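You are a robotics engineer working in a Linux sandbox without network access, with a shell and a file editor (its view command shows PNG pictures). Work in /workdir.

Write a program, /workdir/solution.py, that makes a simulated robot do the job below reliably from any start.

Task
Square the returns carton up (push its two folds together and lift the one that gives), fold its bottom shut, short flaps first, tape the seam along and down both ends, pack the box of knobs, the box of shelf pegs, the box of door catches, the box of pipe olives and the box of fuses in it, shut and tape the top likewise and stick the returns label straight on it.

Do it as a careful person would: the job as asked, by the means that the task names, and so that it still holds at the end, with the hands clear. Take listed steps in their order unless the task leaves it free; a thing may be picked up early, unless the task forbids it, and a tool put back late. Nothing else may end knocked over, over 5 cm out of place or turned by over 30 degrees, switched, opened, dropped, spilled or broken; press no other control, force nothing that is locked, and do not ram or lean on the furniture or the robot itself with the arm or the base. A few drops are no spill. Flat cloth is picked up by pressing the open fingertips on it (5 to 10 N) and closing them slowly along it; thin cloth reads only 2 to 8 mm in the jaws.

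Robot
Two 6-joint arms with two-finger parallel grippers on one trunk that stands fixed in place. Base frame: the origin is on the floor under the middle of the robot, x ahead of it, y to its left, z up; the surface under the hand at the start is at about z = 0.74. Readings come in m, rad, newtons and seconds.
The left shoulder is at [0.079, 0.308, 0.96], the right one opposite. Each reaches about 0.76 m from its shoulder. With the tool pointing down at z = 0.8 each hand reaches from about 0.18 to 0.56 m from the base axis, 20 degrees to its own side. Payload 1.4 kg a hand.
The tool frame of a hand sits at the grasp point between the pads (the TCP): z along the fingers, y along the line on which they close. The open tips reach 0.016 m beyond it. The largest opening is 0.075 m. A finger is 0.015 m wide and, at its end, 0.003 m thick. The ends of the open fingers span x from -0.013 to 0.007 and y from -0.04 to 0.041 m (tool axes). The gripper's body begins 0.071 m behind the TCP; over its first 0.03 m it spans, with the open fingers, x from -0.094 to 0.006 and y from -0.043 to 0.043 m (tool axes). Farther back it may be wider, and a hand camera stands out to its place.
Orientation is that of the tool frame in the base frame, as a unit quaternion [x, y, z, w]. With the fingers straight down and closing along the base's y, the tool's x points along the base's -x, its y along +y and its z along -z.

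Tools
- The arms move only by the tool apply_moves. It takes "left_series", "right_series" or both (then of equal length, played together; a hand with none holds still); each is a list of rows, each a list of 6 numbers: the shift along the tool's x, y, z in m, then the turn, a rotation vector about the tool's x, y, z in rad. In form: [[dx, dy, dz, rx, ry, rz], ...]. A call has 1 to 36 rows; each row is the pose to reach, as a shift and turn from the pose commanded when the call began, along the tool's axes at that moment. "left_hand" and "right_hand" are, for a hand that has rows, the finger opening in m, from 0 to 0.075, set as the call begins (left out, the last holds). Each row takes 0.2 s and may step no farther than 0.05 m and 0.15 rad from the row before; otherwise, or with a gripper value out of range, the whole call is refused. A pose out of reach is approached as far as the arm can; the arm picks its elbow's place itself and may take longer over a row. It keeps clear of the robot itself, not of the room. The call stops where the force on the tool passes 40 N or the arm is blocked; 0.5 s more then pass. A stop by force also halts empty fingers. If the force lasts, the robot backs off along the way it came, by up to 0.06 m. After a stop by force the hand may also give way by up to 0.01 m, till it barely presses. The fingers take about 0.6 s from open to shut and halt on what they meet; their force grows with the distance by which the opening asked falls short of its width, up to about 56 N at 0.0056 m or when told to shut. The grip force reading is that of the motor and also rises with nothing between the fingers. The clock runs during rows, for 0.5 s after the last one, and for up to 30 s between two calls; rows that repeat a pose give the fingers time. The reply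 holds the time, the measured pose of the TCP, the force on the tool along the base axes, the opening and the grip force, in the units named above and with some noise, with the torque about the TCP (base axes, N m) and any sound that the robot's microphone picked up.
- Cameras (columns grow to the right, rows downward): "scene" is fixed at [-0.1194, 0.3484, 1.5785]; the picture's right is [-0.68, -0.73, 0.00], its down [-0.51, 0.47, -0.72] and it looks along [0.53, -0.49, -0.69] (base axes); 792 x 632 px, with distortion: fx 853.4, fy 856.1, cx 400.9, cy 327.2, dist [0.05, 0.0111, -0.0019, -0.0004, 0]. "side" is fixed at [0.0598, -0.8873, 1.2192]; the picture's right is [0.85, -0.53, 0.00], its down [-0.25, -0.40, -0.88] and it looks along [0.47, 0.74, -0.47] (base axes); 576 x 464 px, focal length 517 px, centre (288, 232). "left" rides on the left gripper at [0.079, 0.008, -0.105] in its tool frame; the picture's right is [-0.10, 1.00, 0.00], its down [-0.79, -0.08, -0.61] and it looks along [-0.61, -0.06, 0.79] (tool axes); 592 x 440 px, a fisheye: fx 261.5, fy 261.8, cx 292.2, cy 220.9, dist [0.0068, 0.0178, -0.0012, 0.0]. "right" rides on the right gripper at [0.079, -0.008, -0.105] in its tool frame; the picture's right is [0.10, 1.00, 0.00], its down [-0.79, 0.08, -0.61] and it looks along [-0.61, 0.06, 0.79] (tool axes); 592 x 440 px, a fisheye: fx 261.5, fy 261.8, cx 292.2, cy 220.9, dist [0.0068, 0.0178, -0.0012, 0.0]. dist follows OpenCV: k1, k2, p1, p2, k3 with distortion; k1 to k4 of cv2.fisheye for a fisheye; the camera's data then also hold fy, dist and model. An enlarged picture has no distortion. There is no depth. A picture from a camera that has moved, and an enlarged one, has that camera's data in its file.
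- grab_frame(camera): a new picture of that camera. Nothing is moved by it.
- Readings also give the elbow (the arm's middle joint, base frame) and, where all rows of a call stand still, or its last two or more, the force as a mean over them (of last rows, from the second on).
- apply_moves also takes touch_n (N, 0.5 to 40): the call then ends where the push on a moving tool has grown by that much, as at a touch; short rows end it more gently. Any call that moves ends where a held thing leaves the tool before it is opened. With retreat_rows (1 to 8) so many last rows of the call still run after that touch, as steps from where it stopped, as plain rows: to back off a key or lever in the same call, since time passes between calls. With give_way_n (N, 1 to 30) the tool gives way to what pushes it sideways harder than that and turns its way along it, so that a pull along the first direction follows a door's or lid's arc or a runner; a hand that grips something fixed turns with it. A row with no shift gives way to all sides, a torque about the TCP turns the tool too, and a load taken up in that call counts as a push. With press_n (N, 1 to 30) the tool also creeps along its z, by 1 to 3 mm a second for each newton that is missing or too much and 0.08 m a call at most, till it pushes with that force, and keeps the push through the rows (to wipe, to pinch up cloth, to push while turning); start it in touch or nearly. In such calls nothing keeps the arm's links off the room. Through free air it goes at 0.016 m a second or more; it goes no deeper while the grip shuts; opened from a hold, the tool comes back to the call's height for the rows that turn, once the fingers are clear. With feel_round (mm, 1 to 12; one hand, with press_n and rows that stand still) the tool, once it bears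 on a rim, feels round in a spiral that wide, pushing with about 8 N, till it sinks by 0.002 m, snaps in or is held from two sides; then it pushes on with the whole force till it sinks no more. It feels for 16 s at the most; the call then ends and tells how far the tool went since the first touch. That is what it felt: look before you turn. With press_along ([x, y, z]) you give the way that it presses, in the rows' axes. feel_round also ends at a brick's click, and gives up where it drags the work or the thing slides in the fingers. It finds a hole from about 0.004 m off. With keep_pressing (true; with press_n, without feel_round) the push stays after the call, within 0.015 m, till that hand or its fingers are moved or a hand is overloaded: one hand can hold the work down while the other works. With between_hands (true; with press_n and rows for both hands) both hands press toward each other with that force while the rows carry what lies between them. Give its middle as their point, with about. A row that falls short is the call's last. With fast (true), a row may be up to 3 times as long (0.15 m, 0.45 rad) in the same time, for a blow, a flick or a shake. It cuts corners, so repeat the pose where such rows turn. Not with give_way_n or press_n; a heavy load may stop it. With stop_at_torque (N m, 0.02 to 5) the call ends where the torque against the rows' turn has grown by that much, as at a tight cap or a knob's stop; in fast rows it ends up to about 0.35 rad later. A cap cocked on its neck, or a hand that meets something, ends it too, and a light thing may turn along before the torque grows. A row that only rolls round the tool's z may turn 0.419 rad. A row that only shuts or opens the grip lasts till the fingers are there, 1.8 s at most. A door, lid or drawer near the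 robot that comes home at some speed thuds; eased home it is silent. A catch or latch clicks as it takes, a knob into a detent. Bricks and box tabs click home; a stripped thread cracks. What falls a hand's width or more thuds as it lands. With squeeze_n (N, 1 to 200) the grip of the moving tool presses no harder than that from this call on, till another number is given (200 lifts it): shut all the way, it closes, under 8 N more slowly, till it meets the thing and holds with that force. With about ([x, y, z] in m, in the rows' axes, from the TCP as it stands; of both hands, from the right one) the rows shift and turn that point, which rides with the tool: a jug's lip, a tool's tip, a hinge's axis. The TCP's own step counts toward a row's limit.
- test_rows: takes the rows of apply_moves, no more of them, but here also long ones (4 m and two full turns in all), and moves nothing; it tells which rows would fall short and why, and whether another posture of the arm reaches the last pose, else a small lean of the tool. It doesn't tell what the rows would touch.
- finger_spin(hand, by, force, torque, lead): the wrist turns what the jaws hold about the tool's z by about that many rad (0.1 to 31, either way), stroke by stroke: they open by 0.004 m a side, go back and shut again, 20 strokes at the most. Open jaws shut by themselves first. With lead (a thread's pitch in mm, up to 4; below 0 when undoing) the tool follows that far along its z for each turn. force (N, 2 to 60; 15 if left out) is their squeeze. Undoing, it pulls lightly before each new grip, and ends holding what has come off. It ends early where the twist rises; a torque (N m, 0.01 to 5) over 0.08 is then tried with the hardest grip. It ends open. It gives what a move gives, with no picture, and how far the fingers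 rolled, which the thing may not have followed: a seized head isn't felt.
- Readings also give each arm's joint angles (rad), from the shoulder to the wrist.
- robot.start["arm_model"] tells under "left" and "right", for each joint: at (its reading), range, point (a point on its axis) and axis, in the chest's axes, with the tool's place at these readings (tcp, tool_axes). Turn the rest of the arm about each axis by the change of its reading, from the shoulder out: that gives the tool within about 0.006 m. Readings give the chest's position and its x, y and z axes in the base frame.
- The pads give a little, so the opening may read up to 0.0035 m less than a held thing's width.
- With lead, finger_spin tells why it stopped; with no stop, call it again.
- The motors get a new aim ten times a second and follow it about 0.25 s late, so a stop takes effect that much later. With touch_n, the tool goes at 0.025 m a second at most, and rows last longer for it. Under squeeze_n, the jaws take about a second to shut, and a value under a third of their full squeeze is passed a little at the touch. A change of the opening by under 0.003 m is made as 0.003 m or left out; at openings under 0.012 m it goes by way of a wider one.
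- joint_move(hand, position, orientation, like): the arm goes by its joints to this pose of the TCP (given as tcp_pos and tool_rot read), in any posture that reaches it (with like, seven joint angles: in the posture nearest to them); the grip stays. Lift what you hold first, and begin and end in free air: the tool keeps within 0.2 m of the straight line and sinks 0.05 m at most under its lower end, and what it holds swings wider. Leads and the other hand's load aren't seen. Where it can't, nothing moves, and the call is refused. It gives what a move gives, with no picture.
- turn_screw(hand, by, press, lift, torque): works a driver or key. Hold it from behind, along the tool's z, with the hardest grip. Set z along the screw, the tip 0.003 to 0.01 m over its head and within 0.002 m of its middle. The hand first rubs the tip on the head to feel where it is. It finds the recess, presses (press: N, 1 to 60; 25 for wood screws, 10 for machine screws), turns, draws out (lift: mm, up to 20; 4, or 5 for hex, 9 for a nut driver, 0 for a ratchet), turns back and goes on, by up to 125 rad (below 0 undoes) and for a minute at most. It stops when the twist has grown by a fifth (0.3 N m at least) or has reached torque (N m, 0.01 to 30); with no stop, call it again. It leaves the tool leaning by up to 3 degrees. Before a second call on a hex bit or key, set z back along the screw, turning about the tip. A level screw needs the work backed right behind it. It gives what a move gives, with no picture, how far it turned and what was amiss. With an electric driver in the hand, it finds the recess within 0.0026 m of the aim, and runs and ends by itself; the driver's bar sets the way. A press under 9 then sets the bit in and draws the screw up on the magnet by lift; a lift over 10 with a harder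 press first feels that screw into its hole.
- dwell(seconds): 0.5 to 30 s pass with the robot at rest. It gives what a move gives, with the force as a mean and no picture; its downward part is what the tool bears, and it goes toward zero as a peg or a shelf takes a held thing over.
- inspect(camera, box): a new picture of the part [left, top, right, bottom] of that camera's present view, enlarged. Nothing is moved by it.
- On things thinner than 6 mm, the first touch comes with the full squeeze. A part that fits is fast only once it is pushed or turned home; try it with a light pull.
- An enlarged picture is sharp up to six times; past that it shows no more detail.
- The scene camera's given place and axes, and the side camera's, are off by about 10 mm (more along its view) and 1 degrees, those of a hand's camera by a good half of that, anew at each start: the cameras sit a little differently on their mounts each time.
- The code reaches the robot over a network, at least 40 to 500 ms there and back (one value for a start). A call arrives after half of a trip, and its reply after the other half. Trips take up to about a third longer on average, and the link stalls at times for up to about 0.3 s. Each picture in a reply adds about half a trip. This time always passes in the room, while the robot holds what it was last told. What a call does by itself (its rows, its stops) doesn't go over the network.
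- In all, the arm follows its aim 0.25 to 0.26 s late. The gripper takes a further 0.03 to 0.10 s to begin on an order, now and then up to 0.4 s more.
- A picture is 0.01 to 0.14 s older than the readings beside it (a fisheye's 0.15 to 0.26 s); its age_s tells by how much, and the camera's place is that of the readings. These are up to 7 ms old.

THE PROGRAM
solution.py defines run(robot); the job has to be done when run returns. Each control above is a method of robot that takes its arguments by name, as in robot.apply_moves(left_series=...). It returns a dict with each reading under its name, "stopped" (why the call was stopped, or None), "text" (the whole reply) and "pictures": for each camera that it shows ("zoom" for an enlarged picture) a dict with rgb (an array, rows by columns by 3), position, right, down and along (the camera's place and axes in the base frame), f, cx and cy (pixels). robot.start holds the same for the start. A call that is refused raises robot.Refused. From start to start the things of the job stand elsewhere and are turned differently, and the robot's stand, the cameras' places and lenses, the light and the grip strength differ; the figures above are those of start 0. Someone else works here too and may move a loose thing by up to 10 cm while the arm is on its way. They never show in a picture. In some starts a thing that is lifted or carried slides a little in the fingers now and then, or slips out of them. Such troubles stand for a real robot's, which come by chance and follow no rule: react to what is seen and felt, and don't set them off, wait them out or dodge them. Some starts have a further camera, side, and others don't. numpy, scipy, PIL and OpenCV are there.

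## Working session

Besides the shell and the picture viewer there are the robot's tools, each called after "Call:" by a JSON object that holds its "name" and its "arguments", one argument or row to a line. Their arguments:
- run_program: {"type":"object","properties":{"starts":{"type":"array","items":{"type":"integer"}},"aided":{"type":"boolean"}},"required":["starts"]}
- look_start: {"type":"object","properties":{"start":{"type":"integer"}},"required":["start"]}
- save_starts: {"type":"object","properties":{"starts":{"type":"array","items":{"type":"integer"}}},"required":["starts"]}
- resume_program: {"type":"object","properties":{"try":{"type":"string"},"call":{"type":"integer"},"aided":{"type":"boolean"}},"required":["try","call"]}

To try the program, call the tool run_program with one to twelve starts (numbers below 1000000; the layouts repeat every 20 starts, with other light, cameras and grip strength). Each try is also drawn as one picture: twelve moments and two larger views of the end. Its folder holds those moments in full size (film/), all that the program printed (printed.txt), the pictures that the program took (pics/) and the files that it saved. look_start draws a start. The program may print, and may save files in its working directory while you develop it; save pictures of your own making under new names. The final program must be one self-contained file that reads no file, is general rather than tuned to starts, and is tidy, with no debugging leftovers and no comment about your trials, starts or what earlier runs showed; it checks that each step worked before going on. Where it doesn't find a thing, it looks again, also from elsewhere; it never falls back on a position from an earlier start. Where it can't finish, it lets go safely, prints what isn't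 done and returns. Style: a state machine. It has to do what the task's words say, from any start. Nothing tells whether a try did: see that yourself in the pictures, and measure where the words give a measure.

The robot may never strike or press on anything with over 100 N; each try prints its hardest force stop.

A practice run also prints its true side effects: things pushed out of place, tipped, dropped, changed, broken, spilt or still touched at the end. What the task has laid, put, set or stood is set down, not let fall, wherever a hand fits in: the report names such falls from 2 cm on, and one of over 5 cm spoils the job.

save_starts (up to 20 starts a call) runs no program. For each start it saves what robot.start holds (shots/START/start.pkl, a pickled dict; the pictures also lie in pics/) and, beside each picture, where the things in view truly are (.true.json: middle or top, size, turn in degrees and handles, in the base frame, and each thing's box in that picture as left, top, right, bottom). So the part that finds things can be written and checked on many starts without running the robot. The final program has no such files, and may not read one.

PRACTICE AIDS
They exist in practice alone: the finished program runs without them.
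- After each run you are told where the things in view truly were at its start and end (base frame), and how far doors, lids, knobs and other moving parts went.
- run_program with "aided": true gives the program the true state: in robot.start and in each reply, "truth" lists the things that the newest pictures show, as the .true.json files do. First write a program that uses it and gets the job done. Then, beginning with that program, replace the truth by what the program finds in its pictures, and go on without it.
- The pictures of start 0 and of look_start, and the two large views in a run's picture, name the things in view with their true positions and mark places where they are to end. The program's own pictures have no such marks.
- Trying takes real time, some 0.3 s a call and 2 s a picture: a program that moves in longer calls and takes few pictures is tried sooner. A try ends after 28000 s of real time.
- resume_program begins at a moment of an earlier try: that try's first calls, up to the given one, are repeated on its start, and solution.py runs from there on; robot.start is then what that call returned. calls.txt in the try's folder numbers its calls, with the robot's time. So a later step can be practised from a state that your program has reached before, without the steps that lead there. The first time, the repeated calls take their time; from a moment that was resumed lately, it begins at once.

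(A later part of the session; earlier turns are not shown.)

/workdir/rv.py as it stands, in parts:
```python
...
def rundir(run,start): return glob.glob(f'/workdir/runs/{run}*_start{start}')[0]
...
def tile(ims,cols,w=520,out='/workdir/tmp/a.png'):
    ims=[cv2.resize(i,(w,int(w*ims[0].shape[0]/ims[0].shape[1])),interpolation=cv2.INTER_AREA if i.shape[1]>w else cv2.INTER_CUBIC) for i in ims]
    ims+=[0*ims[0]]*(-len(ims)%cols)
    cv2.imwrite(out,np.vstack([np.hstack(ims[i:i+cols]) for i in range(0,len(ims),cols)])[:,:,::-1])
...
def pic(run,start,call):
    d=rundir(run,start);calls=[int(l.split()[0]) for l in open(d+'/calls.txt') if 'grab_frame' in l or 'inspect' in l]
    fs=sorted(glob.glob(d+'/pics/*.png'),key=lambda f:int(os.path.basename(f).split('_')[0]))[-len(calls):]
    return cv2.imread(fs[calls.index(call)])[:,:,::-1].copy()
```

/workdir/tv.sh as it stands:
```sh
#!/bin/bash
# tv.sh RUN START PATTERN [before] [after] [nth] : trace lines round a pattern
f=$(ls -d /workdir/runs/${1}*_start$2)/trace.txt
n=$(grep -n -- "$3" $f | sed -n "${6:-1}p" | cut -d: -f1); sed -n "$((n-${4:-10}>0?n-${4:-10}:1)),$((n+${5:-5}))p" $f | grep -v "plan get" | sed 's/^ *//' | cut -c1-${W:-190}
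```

View /workdir/tmp/a.png

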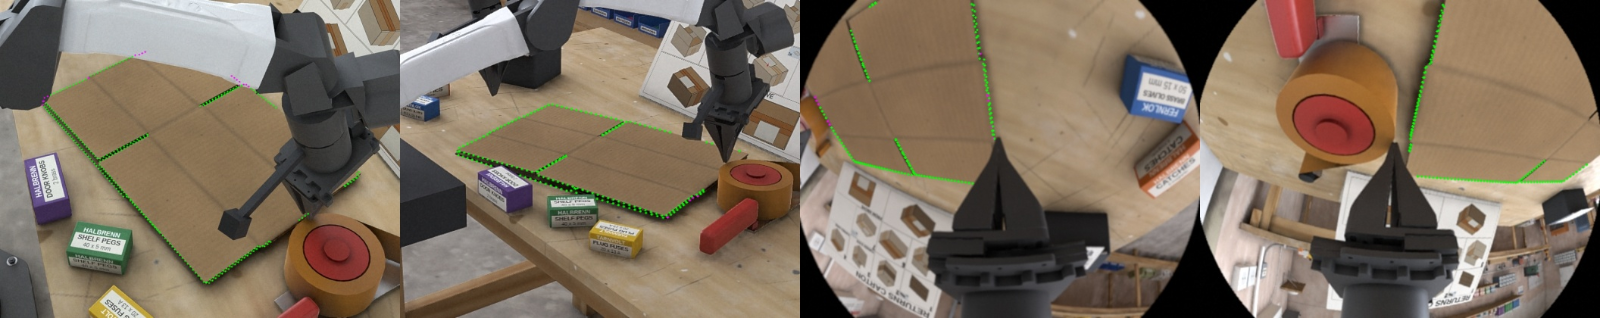

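```bash
cd /workdir && S='s/share \([0-9.]*\).* p \[\(.*\)\] wall.*yaw \(.*\) up/\1 [\2] yaw \3/'; for s in 219 200; do echo "--- $s"; W=200 ./tv.sh 065 $s "TROUBLE BOTTOM_LONG" 16 10 | sed "$S"; done; for s in 216 202; do echo "--- $s"; W=200 ./tv.sh 065 $s "TROUBLE TOP_SHORT" 18 9 | sed "$S"; done
```

```text
--- 219
[200] t=345.8 l p=[335,-88,967] e=[-1,0,0] a=1 F=[0,0,4] w=3/53
[201] t=348.1 l p=[312,-107,993] e=[0,1,-2] a=0 F=[0,1,-2] w=50
[202] t=349.6 l p=[285,-73,1002] e=[0,0,0] a=1 F=[1,-1,0] w=50
see watch [206] sc+si+le+ri 0.93 [ 0.416 -0.151  0.877] yaw -49.5 1.00 corner 89 flaps [88, 28, 86, 28] TRUE [0.349, -0.206, 0.8
plan push two flaps in: 0.0275 (1 of 1)
[207] t=356.6 l p=[461,-52,1021] e=[-2,0,-1] a=0 F=[-3,1,-1] w=0 r p=[315,-213,1031] e=[-1,0,0] a=0 F=[1,0,2] w=0
see watch [211] sc+si+le+ri 0.91 [ 0.415 -0.15   0.877] yaw -49.4 1.00 corner 89 flaps [87, 29, 86, 28] TRUE [0.349, -0.206, 0.8
[212] t=360.7 l p=[468,-89,999] e=[-1,1,-1] a=0 F=[-3,3,0] w=0 r p=[347,-202,999] e=[-1,-1,-3] a=0 F=[0,-1,1] w=0
tips [16. 15.] [0.065 0.063]
[213] t=362.4 l p=[447,-109,978] e=[0,0,-7] a=1 F=[4,0,3] w=0 r p=[367,-184,983] e=[-3,-2,-4] a=1 F=[-3,-3,4] w=0
tips [49. 45.] [0.061 0.06 ]
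[214] t=363.9 l p=[452,-114,974] e=[19,7,17] a=4 F=[2,3,6] w=0 r p=[381,-173,956] e=[-4,-3,-3] a=1 F=[-4,-3,5] w=0
tips [51. 76.] [0.057 0.06 ]
[215] t=365.6 l p=[446,-118,965] e=[15,5,15] a=4 F=[2,2,8] w=0 r p=[382,-171,950] e=[-4,-3,-2] a=1 F=[-3,-3,6] w=0
tips [62. 82.] [0.057 0.061]
[216] t=367.9 l p=[450,-125,956] e=[21,-1,19] a=7 F=[0,2,3] w=0 r p=[391,-166,948] e=[3,1,8] a=2 F=[-2,0,2] w=0 | stopped: stopped in row 4 (left hand): the arm was blocked (hand on something outside)
!!! TROUBLE BOTTOM_LONG stopped in row 4 (left hand): the arm was blocked (hand on something outside)
[219] t=371.2 l p=[456,-127,963] e=[3,-1,6] a=1 F=[0,1,0] w=0 r p=[395,-165,956] e=[1,0,4] a=1 F=[-1,-1,1] w=0
[220] t=372.7 l p=[456,-127,963] e=[4,-1,6] a=1 F=[0,0,0] w=0
[221] t=374.2 l p=[456,-124,1012] e=[3,2,-5] a=1 F=[0,0,-1] w=0 r p=[392,-166,1011] e=[-2,-1,-1] a=0 F=[0,0,-3] w=0
=== BOTTOM_LONG call 221 t=374.2 real 863
[222] t=376.9 l p=[264,31,1120] e=[2,-1,0] a=0 F=[3,-2,3] w=0 r p=[328,-210,1025] e=[2,-1,-1] a=1 F=[0,0,0] w=0
see watch [226] sc+si+le+ri 0.94 [ 0.421 -0.146  0.877] yaw -50.4 1.00 corner 90 flaps [87, 45, 87, 47] TRUE [0.353, -0.201, 0.8
=== BOTTOM_LONG call 226 t=376.9 real 878
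=== BOTTOM_TAPE call 226 t=376.9 real 878
see watch [230] sc+si+le+ri 0.94 [ 0.421 -0.146  0.877] yaw -50.4 1.00 corner 90 flaps [87, 45, 87, 47] TRUE [0.353, -0.201, 0.8
taping [105] [30] 0.02 | 0.022 [-0.07  0.  ] [ 0.5  -0.   -0.87] | 0.016 [-0.06   0.064] [ 0.62 -0.72 -0.31] | 0.015 [-0.07   0.048] [ 0.58 -0.68 -0.45]
--- 200
[203] t=289.1 l p=[365,-81,968] e=[1,1,1] a=2 F=[1,0,5] w=3/34
[204] t=291.3 l p=[341,-101,993] e=[1,1,-1] a=0 F=[2,-1,0] w=50
[205] t=292.6 l p=[315,-66,1001] e=[1,0,-1] a=0 F=[2,-2,-1] w=50
see watch [209] sc+si+le+ri 0.92 [ 0.446 -0.143  0.877] yaw -49.6 1.00 corner 89 flaps [88, 28, 93, 27] TRUE [0.383, -0.197, 0.8
plan push two flaps in: 0.0275 (1 of 1)
[210] t=297.9 l p=[495,-45,1023] e=[1,0,1] a=0 F=[-3,2,-1] w=0 r p=[352,-219,1031] e=[-1,0,0] a=0 F=[1,1,1] w=0
see watch [214] sc+si+le+ri 0.96 [ 0.445 -0.144  0.877] yaw -49.5 1.00 corner 89 flaps [88, 28, 92, 28] TRUE [0.383, -0.197, 0.8
[215] t=300.5 l p=[500,-82,1001] e=[0,1,1] a=0 F=[-4,3,0] w=0 r p=[378,-199,1001] e=[-1,-2,-2] a=0 F=[-1,0,0] w=0
tips [14. 14.] [0.067 0.064]
[216] t=302.1 l p=[474,-102,979] e=[-3,1,-6] a=2 F=[4,1,2] w=0 r p=[399,-178,986] e=[-2,0,-2] a=1 F=[-3,-1,1] w=0
tips [49. 44.] [0.063 0.064]
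[217] t=303.5 l p=[483,-108,970] e=[21,7,12] a=4 F=[4,2,4] w=0 r p=[413,-167,959] e=[-3,-2,-1] a=1 F=[-3,0,6] w=0
tips [53. 74.] [0.054 0.062]
[218] t=305.0 l p=[480,-111,964] e=[19,6,17] a=5 F=[2,2,8] w=0 r p=[414,-166,948] e=[-4,-3,-1] a=1 F=[-3,-1,5] w=0
tips [61. 84.] [0.054 0.061]
[219] t=307.0 l p=[486,-120,969] e=[26,-2,31] a=9 F=[1,2,3] w=0 r p=[430,-161,955] e=[11,2,15] a=4 F=[-1,-2,2] w=0 | stopped: stopped in row 4 (left hand): the arm was blocked; the commanded pose is n
!!! TROUBLE BOTTOM_LONG stopped in row 4 (left hand): the arm was blocked
[222] t=309.6 l p=[493,-115,967] e=[5,2,2] a=1 F=[0,1,0] w=0 r p=[428,-162,956] e=[0,-1,2] a=0 F=[-1,-1,2] w=0
[223] t=311.0 l p=[493,-115,967] e=[4,2,2] a=1 F=[1,0,0] w=0
[224] t=312.2 l p=[491,-114,1021] e=[3,3,-4] a=1 F=[0,0,-2] w=0 r p=[429,-163,1013] e=[1,-1,-1] a=0 F=[1,1,-1] w=0
=== BOTTOM_LONG call 224 t=312.2 real 751
[225] t=317.1 l p=[392,45,1047] e=[1,-1,-2] a=0 F=[1,-1,1] w=0 r p=[267,-165,1068] e=[1,0,1] a=1 F=[1,-2,-2] w=0
see watch [229] sc+si+le+ri 0.89 [ 0.45  -0.141  0.876] yaw -50.0 1.00 corner 88 flaps [89, 37, 92, 37] TRUE [0.386, -0.193, 0.8
=== BOTTOM_LONG call 229 t=317.1 real 766
pinch centre 1 right 0.0166 [0.1   0.    0.074] [-0.64  0.   -0.77]
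pinch centre 3 left 0.0156 [-0.1    0.     0.074] [ 0.94  0.   -0.34]
plan draw the carton into place: 0.0166 (2 of 2)
--- 216
[526] t=776.8 l p=[368,51,1046] e=[1,1,-2] a=0 F=[2,-2,2] w=1 r p=[423,-215,961] e=[0,0,-1] a=0 F=[2,0,1] w=0
see watch [530] sc+si+le+ri 0.95 [ 0.449 -0.146  0.792] yaw -51.9 1.00 corner 90 flaps [94, 1, 83, -2] TRUE [0.519, -0.091, 0.79
plan push two flaps in: 0.0173 (1 of 1)
[531] t=783.7 l p=[389,-78,920] e=[0,0,3] a=1 F=[-1,2,-1] w=1 r p=[485,-185,925] e=[0,-2,0] a=0 F=[-2,0,-1] w=0
see watch [535] sc+si+le+ri 0.96 [ 0.449 -0.146  0.792] yaw -51.7 1.00 corner 90 flaps [94, 1, 84, -2] TRUE [0.519, -0.091, 0.79
[536] t=786.9 l p=[405,-92,878] e=[-1,1,0] a=0 F=[-2,3,0] w=1 r p=[487,-193,882] e=[1,-2,2] a=0 F=[-1,0,1] w=0
tips [71. 69.] [0.065 0.065]
[537] t=788.5 l p=[403,-92,840] e=[-6,4,-6] a=2 F=[0,-1,2] w=1 r p=[480,-191,838] e=[-4,-5,-10] a=2 F=[-1,0,2] w=0
tips [106. 108.] [0.06  0.067]
[538] t=789.9 l p=[397,-83,807] e=[-1,0,-2] a=1 F=[0,-1,1] w=1 r p=[491,-205,810] e=[-3,-4,0] a=1 F=[-3,1,2] w=0
tips [138. 137.] [0.066 0.065]
[539] t=791.0 l p=[398,-85,810] e=[14,-19,17] a=6 F=[3,-5,3] w=1 r p=[497,-211,803] e=[-11,7,9] a=2 F=[-6,3,5] w=0
tips [133. 146.] [0.066 0.065]
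[540] t=792.4 l p=[397,-85,810] e=[13,-20,18] a=5 F=[7,-9,5] w=1 r p=[496,-211,803] e=[-11,7,9] a=2 F=[-9,5,4] w=0
tips [133. 146.] [0.066 0.065]
[541] t=793.7 l p=[396,-85,809] e=[12,-19,17] a=5 F=[10,-12,7] w=0 r p=[497,-211,803] e=[-11,7,9] a=2 F=[-11,6,5] w=0
tips [134. 146.] [0.066 0.065]
[542] t=795.3 l p=[407,-98,821] e=[23,-33,28] a=10 F=[0,-1,1] w=1 r p=[487,-206,805] e=[-21,12,11] a=4 F=[-2,1,1] w=0 | stopped: stopped in row 2 (left hand): the arm was blocked (hand on something ou
!!! TROUBLE TOP_SHORT stopped in row 2 (left hand): the arm was blocked (hand on something outside)
[545] t=798.2 l p=[407,-96,818] e=[2,-3,2] a=1 F=[0,0,0] w=1 r p=[486,-203,805] e=[-2,3,1] a=1 F=[3,1,0] w=0
[546] t=799.8 l p=[409,-97,819] e=[5,-4,4] a=2 F=[0,0,1] w=30
[547] t=801.2 l p=[404,-90,871] e=[0,3,-5] a=0 F=[1,0,-1] w=30 r p=[485,-198,862] e=[-3,3,-3] a=1 F=[-2,-1,-1] w=0
=== TOP_SHORT call 547 t=801.2 real 2204
[548] t=803.5 l p=[389,68,1049] e=[2,-2,0] a=1 F=[0,-1,0] w=30
[549] t=805.9 r p=[427,-197,965] e=[0,0,-2] a=0 F=[3,1,1] w=0
see watch [553] sc+si+le+ri 0.98 [ 0.449 -0.146  0.792] yaw -51.7 1.00 corner 90 flaps [94, 0, 84, -1] TRUE [0.519, -0.091, 0.79
=== TOP_SHORT call 553 t=805.9 real 2220
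=== TOP_LONG call 553 t=805.9 real 2220
--- 202
tips [85. 91.] [0.079 0.061]
[662] t=953.6 l p=[411,-110,832] e=[2,-4,4] a=1 F=[1,-2,2] w=0 r p=[486,-219,833] e=[-2,-8,4] a=2 F=[0,-2,4] w=0
tips [111. 113.] [0.069 0.059]
[663] t=954.7 l p=[399,-98,808] e=[1,-5,4] a=1 F=[4,-5,1] w=0 r p=[495,-220,806] e=[-4,3,1] a=0 F=[-3,2,2] w=0
tips [135. 137.] [0.067 0.069]
[664] t=955.6 l p=[400,-99,809] e=[7,-11,11] a=3 F=[4,-5,4] w=0 r p=[501,-226,800] e=[-2,3,1] a=0 F=[-4,2,1] w=0
tips [134. 146.] [0.067 0.067]
[665] t=956.8 l p=[399,-97,809] e=[6,-9,11] a=2 F=[5,-6,5] w=0 r p=[500,-226,800] e=[-3,3,1] a=1 F=[-4,1,1] w=0
tips [135. 146.] [0.066 0.068]
[666] t=957.9 l p=[395,-94,808] e=[2,-6,10] a=1 F=[6,-7,7] w=0 r p=[498,-225,799] e=[-5,4,0] a=1 F=[-3,2,2] w=0
tips [139. 145.] [0.062 0.07 ]
[667] t=959.0 l p=[396,-93,808] e=[3,-5,10] a=1 F=[6,-8,7] w=0 r p=[498,-225,799] e=[-5,3,0] a=1 F=[-4,2,1] w=0
tips [139. 145.] [0.062 0.07 ]
[668] t=960.1 l p=[394,-92,808] e=[1,-4,10] a=1 F=[7,-8,8] w=0 r p=[497,-226,798] e=[-6,3,-1] a=1 F=[-1,1,2] w=0
tips [141. 145.] [0.061 0.071]
[669] t=961.0 l p=[394,-91,808] e=[1,-3,10] a=1 F=[5,-7,9] w=0 r p=[497,-226,798] e=[-6,3,-1] a=1 F=[-3,2,0] w=0
tips [141. 145.] [0.06  0.071]
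[670] t=963.6 l p=[403,-103,817] e=[10,-15,19] a=5 F=[1,-1,2] w=0 r p=[494,-222,798] e=[-10,7,-1] a=2 F=[-1,1,2] w=0 | stopped: stopped in row 7 (left hand): the arm was blocked (hand on something out
!!! TROUBLE TOP_SHORT stopped in row 7 (left hand): the arm was blocked (hand on something outside)
[673] t=966.6 l p=[406,-105,816] e=[3,-3,3] a=1 F=[-1,0,0] w=0 r p=[490,-217,798] e=[-4,3,0] a=1 F=[-1,1,1] w=0
[674] t=967.9 l p=[406,-105,816] e=[3,-3,3] a=1 F=[0,1,1] w=0
[675] t=969.3 l p=[380,-75,855] e=[3,-4,1] a=1 F=[2,-2,0] w=0 r p=[492,-217,854] e=[-1,3,-4] a=1 F=[-2,0,-1] w=0
=== TOP_SHORT call 675 t=969.3 real 2424
[676] t=973.4 l p=[390,57,1050] e=[0,-1,2] a=0 F=[1,-1,0] w=0 r p=[377,-239,1026] e=[0,1,-2] a=0 F=[1,-1,1] w=0
see watch [680] sc+si+le+ri 0.70 [ 0.446 -0.151  0.791] yaw -52.0 1.00 corner 92 flaps [7, -1, 25, -1] TRUE [0.514, -0.094, 0.79
see unfold [680] sc+si+le+ri 0.94 [ 0.446 -0.151  0.791] yaw -51.9 1.00 corner 92 flaps [91, 0, 82, -2] TRUE [0.514, -0.094, 0.7
=== TOP_SHORT call 680 t=973.4 real 2440
plan push two flaps in: 0.0243 (1 of 1)
```

```bash
cd /workdir && S='s/share \([0-9.]*\).* p \[\(.*\)\] wall.*yaw \(.*\) up/\1 [\2] yaw \3/'; W=200 ./tv.sh 065 206 "TROUBLE PACK" 12 3 1| sed "$S"; echo ....;  W=200 ./tv.sh 065 206 "=== PACK call 599" 0 75 1| sed "$S"
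```

```text
=== PACK call 538 t=753.4 real 2038
packing shelf pegs -1 ()
shuttle shelf pegs by right lean 44 skew -24 to [ 0.455 -0.4    0.755] 0.0
[539] t=761.6 r p=[578,32,1006] e=[0,0,0] a=0 F=[-4,-2,-2] w=71
[540] t=764.9 r p=[464,119,828] e=[3,-1,-1] a=1 q=0.65/0.63 F=[-2,-2,0] w=71
see confirm shelf pegs [543] sc+si+ri share 0.71 m 0.85 n 42 0.71 p [0.452 0.149 0.753] yaw 131.8 TRUE [0.454, 0.145, 0.755] 132.0 0
[544] t=766.5 r p=[459,135,804] e=[2,1,3] a=0 q=0.63/0.66 F=[1,0,0] w=71
[545] t=767.5 r p=[457,135,797] e=[0,0,-4] a=0 q=0.64/0.67 F=[0,0,0] w=71
[546] t=768.5 r p=[450,128,786] e=[-7,-6,-14] a=2 q=0.70/0.67 F=[4,3,-1] w=71
[547] t=769.6 r p=[457,137,804] e=[0,2,4] a=1 q=0.67/0.65 F=[0,0,-1] w=71
[548] t=770.9 r p=[458,153,782] e=[5,4,19] a=2 q=0.60/0.63 F=[1,2,2] w=71
[549] t=772.3 r p=[455,128,805] e=[-3,-3,-5] a=1 q=0.67/0.66 F=[-3,-2,-1] w=71
!!! TROUBLE PACK the right hand doesn't get down round the shelf pegs
[550] t=773.1 l p=[307,155,955] e=[-1,0,0] a=0 F=[0,0,0] w=0 r p=[450,124,799] e=[-5,-4,-6] a=1 q=0.71/0.69 F=[5,4,-1] w=71
[551] t=774.4 r p=[450,124,799] e=[-5,-4,-6] a=1 q=0.71/0.69 F=[3,3,0] w=71
[552] t=775.2 r p=[455,127,831] e=[0,0,6] a=0 q=0.61/0.61 F=[-4,-2,-1] w=71
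....
=== PACK call 599 t=842.0 real 2239
packing door catches 0.1152 (12, np.float64(0.004799565679380855))
[600] t=845.4 l p=[260,73,951] e=[1,1,1] a=0 F=[1,0,-1] w=0
[601] t=850.4 r p=[370,66,874] e=[0,0,0] a=0 F=[-3,-5,-1] w=66
[602] t=851.6 r p=[370,75,843] e=[-1,-1,2] a=0 q=0.76/0.73 F=[-2,-4,-1] w=66
see confirm door catches [605] sc+si+ri share 0.14 m 0.10 n 44 0.14 p [0.372 0.082 0.758] yaw 53.4 TRUE [0.365, 0.126, 0.757] -132.0 0
[606] t=857.6 r p=[269,-501,997] e=[-1,-1,-3] a=0 F=[1,-1,1] w=66
[607] t=859.9 l p=[336,163,916] e=[0,-1,0] a=1 F=[-3,0,0] w=0
see find door catches: nothing
[611] t=863.3 l p=[364,181,987] e=[-1,-1,-4] a=0 F=[-2,-2,-1] w=0
see find door catches: nothing
[615] t=866.9 l p=[349,261,932] e=[-1,-3,-4] a=1 F=[1,0,0] w=0
see find door catches [618] sc+si+le share 0.25 m 0.52 n 20 0.25 p [0.304 0.073 0.757] yaw 39.8 TRUE [0.365, 0.126, 0.757] -132.0 0
[619] t=872.3 l p=[316,137,928] e=[0,0,-1] a=0 F=[-1,0,-1] w=0
see find door catches: nothing
[623] t=877.5 l p=[415,183,992] e=[0,1,1] a=1 F=[-1,0,0] w=0
see find door catches: nothing
!!! TROUBLE PACK the door catches can't be found
[627] t=881.9 l p=[416,183,992] e=[1,0,0] a=0 F=[0,-1,0] w=0 r p=[268,-503,997] e=[0,-2,0] a=0 F=[1,0,1] w=66
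[628] t=883.1 r p=[268,-503,996] e=[0,-2,0] a=0 F=[0,-1,0] w=66
=== PACK call 628 t=883.1 real 2343
[629] t=886.9 l p=[389,45,1055] e=[1,0,-3] a=1 F=[-2,0,-1] w=0 r p=[270,-283,1049] e=[-1,-2,0] a=0 F=[1,-1,0] w=66
see watch [633] sc+si+le+ri 0.99 [ 0.457 -0.155  0.792] yaw -52.2 1.00 corner 92 flaps [1, 0, 0, 0] TRUE [0.525, -0.1, 0.792] ya
=== PACK call 633 t=886.9 real 2355
packing door catches 0.1172 (12, np.float64(0.004668888652511214))
[634] t=890.1 l p=[262,73,951] e=[3,0,0] a=1 F=[2,0,0] w=0
[635] t=893.4 r p=[374,72,845] e=[3,-4,3] a=0 q=0.76/0.73 F=[-2,-4,-1] w=66
see confirm door catches [638] sc+si+ri share 0.14 m 0.10 n 44 0.14 p [0.37  0.079 0.757] yaw 51.6 TRUE [0.365, 0.126, 0.757] -132.0 0
[639] t=899.4 r p=[274,-503,1001] e=[4,-3,1] a=0 F=[3,-2,1] w=66
[640] t=901.7 l p=[335,163,914] e=[-1,-2,-2] a=1 F=[-1,-1,-1] w=0
see find door catches: nothing
[644] t=905.2 l p=[366,183,988] e=[1,1,-3] a=0 F=[-1,-1,-1] w=0
see find door catches: nothing
[648] t=908.9 l p=[356,274,932] e=[2,-2,-2] a=0 F=[0,0,1] w=0
see find door catches: nothing
[652] t=914.3 l p=[374,62,985] e=[0,4,0] a=0 F=[-2,1,0] w=0
see find door catches [655] sc+si+le share 0.35 m 0.57 n 26 0.35 p [0.309 0.085 0.757] yaw 28.9 TRUE [0.365, 0.126, 0.757] -132.0 0
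[656] t=919.2 l p=[340,142,929] e=[0,1,-1] a=0 F=[0,-1,1] w=0
see find door catches [659] sc+si+le share 0.31 m 0.54 n 26 0.31 p [0.315 0.078 0.757] yaw 39.6 TRUE [0.365, 0.126, 0.757] -132.0 0
!!! TROUBLE PACK the door catches isn't where it was thought to be
[660] t=923.4 l p=[338,143,927] e=[-1,1,-1] a=0 F=[-1,0,0] w=0 r p=[275,-504,999] e=[2,-1,-1] a=0 F=[-2,2,-3] w=66
[661] t=924.7 r p=[275,-504,1000] e=[2,-1,-1] a=0 F=[-2,2,0] w=66
=== PACK call 661 t=924.7 real 2443
[662] t=928.0 l p=[373,69,1033] e=[-2,1,-2] a=1 F=[1,0,1] w=0 r p=[253,-230,1052] e=[2,0,-1] a=0 F=[1,0,2] w=66
see watch [666] sc+si+le+ri 0.96 [ 0.457 -0.156  0.792] yaw -52.3 1.00 corner 92 flaps [1, 0, 0, 0] TRUE [0.525, -0.1, 0.792] ya
=== PACK call 666 t=928.0 real 2454
packing door catches 0.1191 (10, np.float64(0.0050760641295848515))
[667] t=932.7 l p=[488,25,981] e=[-1,0,2] a=1 F=[-3,1,0] w=0
[668] t=935.5 r p=[317,79,846] e=[2,1,4] a=1 q=0.82/0.83 F=[-2,-4,-1] w=66
see confirm door catches [671] sc+si+ri share 0.25 m 0.51 n 44 0.25 p [0.314 0.077 0.758] yaw 42.2 TRUE [0.365, 0.126, 0.757] -132.0 0
[672] t=941.4 r p=[272,-502,996] e=[2,-2,-4] a=0 F=[0,1,0] w=66
[673] t=943.9 l p=[360,112,866] e=[-2,-1,-3] a=1 F=[4,-1,-1] w=0
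see find door catches: nothing
[677] t=947.2 l p=[400,121,871] e=[0,0,-1] a=0 F=[0,0,-1] w=0
see find door catches [680] sc+si+le share 0.30 m 0.56 n 40 0.30 p [0.315 0.076 0.757] yaw 42.3 TRUE [0.365, 0.126, 0.757] -132.0 0
[681] t=950.6 l p=[359,113,866] e=[-1,-1,-3] a=0 F=[4,1,0] w=0
see find door catches [684] sc+si+le share 0.28 m 0.52 n 32 0.28 p [0.32  0.083 0.757] yaw 40.6 TRUE [0.365, 0.126, 0.757] -132.0 0
[685] t=960.2 r p=[318,-14,861] e=[-3,-96,49] a=18 F=[-3,-4,8] w=67 | right hand out of reach, approached as far as the arm can: row 27 (row 27: the arm would meet the other arm; short by 0.009 m and 
!!! TROUBLE PACK right hand out of reach, approached as far as the arm can
[688] t=962.7 l p=[359,114,866] e=[0,0,0] a=0 F=[1,0,0] w=0 r p=[317,-8,862] e=[-2,0,2] a=0 F=[-2,0,2] w=66
[689] t=963.9 r p=[317,-8,862] e=[-3,0,2] a=0 F=[-1,1,1] w=66
```

```bash
cd /workdir && cat > tmp/v1.py <<'E'
from rv import *
d=rundir('065',206)
ims=[pic('065',206,c) for c in (608,610,614,622,676,684)]
tile(ims,3,520)
E
./py tmp/v1.py; cat src/f_eyes.py | sed -n '/def refine/,$p'
```

```text
    def refine(self, thing, views, sigma, others=(), **options):
        """A thing other than the carton, fitted to the views that show it best."""
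        P = corners(thing.blocks())
        rays = np.array([origin(view.T) for view in views]) - P.mean(0)
        worth = np.array([view.sample(P, others)[1].mean() ** 3 * math.sqrt(view.f[0]) for view in views])
        worth *= (0.3 + np.abs(unit(rays)[:, 2])) / norm(rays)
        views = [views[i] for i in np.argsort(-worth)[:3] if worth[i] >= 0.4 * worth.max()]
        play = [HAND_PLAY * (0.4 if view.camera in HANDS else 1) for view in views]
        return Fit(views, thing, np.diag(np.concatenate([*play, sigma]) ** 2), others, **options)

    def candidates(self, thing, views, x_range, y_range, others):
        """Fits of a thing where its colour shows within some bounds, at its height and turned any way."""
        step, z = 0.005, origin(thing.T)[2]
        P = ground(x_range, y_range, z, step)
        shown = mosaic(views, P, thing.colour, others)[0]
        blobs = ndimage.gaussian_filter(shown, 0.018 / step) - ndimage.gaussian_filter(shown, 0.06 / step)
        peaks = np.flatnonzero((blobs == ndimage.maximum_filter(blobs, 13)) & (blobs > max(0.01, 0.3 * blobs.max())))
        centred = thing.placed(pose(-thing.heart))
        body = np.concatenate([at(T, np.hstack(choices(*[np.linspace(-0.9, 0.9, 6)] * 2, [0])) * half)
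                               for T, half in centred.blocks()[:2]])
        line = np.arange(-8, 9) * step
        dx, dy, yaw = choices(line, line, np.arange(0, thing.period, rad(10)))
        cells = np.moveaxis(at(lying(dx, dy, 0, yaw), body)[..., :2] / step + 50, -1, 0)
        fits = []
        for x, y, _ in P.reshape(-1, 3)[peaks[np.argsort(-blobs.flat[peaks])[:3]]]:
            patch = np.array([ground((x - 0.25, x + 0.25), (y - 0.25, y + 0.25), z + k * thing.size[2], step) for k in (-0.4, 0.4)])
            cover = ndimage.map_coordinates(mosaic(views, patch, thing.surface, others)[0].mean(0), cells, order=1).mean(1)
            for _ in range(4):
                k = int(np.argmax(cover))
                guess = thing.placed(lying(x + dx[k, 0], y + dy[k, 0], z, yaw[k, 0]) @ centred.T)
                fits.append(self.refine(guess, views, doubt(0.006, 0.12), others, starts=(16, 4)))
                cover[((np.hypot(dx - dx[k], dy - dy[k]) < 0.016) & (np.abs(wrap(yaw - yaw[k], thing.period)) < 0.4))[:, 0]] = 0
            if max(fit.merit for fit in fits) > 0.7:
                break
        return fits

    def locate(self, postures, views, x_range, y_range, others):
        """A thing found in one of its postures, of which the first is the likely one, or None; and how sure that is."""
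        best, merit = None, 0.46
        for thing in postures:
            fits = self.candidates(thing, views, x_range, y_range, others)
            if fits:
                guess = max(fits, key=lambda fit: (fit.merit - 0.3) * math.sqrt(fit.count)).thing
                fit = max((self.refine(guess.placed(guess.T @ pose(guess.heart, rot(Z, turn)) @ pose(-guess.heart)), views,
                                       doubt(0.004, 0.1), others, starts=(16, 1)) for turn in (0, -0.35, 0.35)),
                          key=lambda fit: fit.merit)
                if fit.merit > (merit + 0.04 if thing is postures[0] else max(merit + 0.08, 0.76)):
                    best, merit = thing.placed(level(fit.thing.T, origin(thing.T)[2])), fit.merit
                    self.last = fit  # DEV
            if merit > 0.88:
                break
        if not best: self.last = None  # DEV
        return best, meritTraceback (most recent call last):
  File "/workdir/tmp/v1.py", line 3, in <module>
    ims=[pic('065',206,c) for c in (608,610,614,622,676,684)]
         ~~~^^^^^^^^^^^^^
  File "/workdir/rv.py", line 27, in pic
    return cv2.imread(fs[calls.index(call)])[:,:,::-1].copy()
                         ~~~~~~~~~~~^^^^^^
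ValueError: 608 is not in list
```

View /workdir/tmp/a.png

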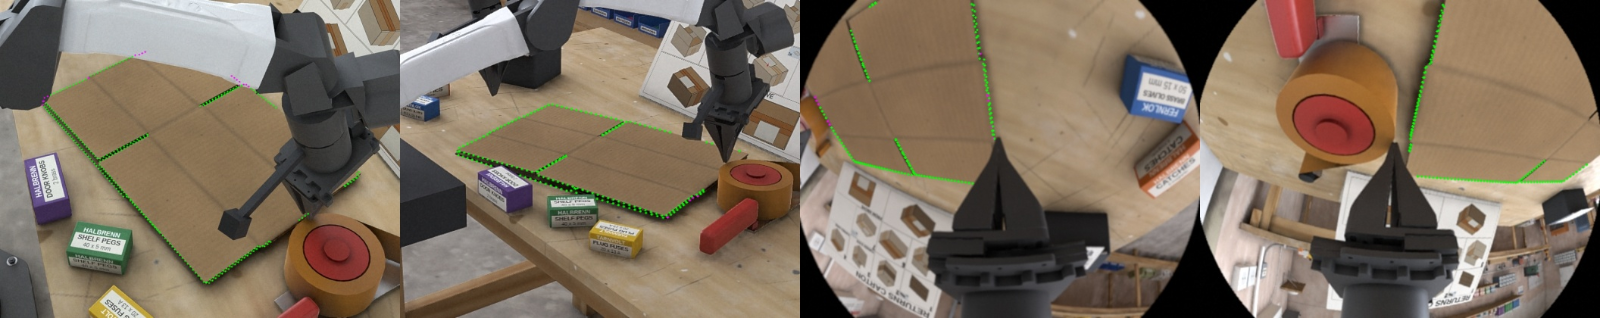

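```bash
cd /workdir && sed -n '607,615p' runs/065_start206/calls.txt; cat > tmp/v1.py <<'E'
from rv import *
d=rundir('065',206)
calls=[int(l.split()[0]) for l in open(d+'/calls.txt') if 'grab_frame' in l or 'inspect' in l]
c=[k for k in calls if 606<k<690]; print(c)
ims=[pic('065',206,k) for k in (c[0],c[2],c[5],c[8],c[11],c[-1])]
tile(ims,3,520)
E
./py tmp/v1.py
```

```text
607 860.5 s grab_frame
608 863.3 s apply_moves
609 863.4 s grab_frame
610 863.6 s grab_frame
611 863.7 s grab_frame
612 866.9 s apply_moves
613 867.0 s grab_frame
614 867.2 s grab_frame
615 867.4 s grab_frame
[607, 609, 610, 611, 613, 614, 615, 617, 618, 619, 621, 622, 623, 627, 628, 629, 630, 633, 634, 635, 638, 639, 640, 642, 643, 644, 646, 647, 648, 650, 651, 652, 654, 655, 656, 660, 661, 662, 663, 666, 667, 668, 671, 672, 673, 675, 676, 677, 679, 680, 681]
```

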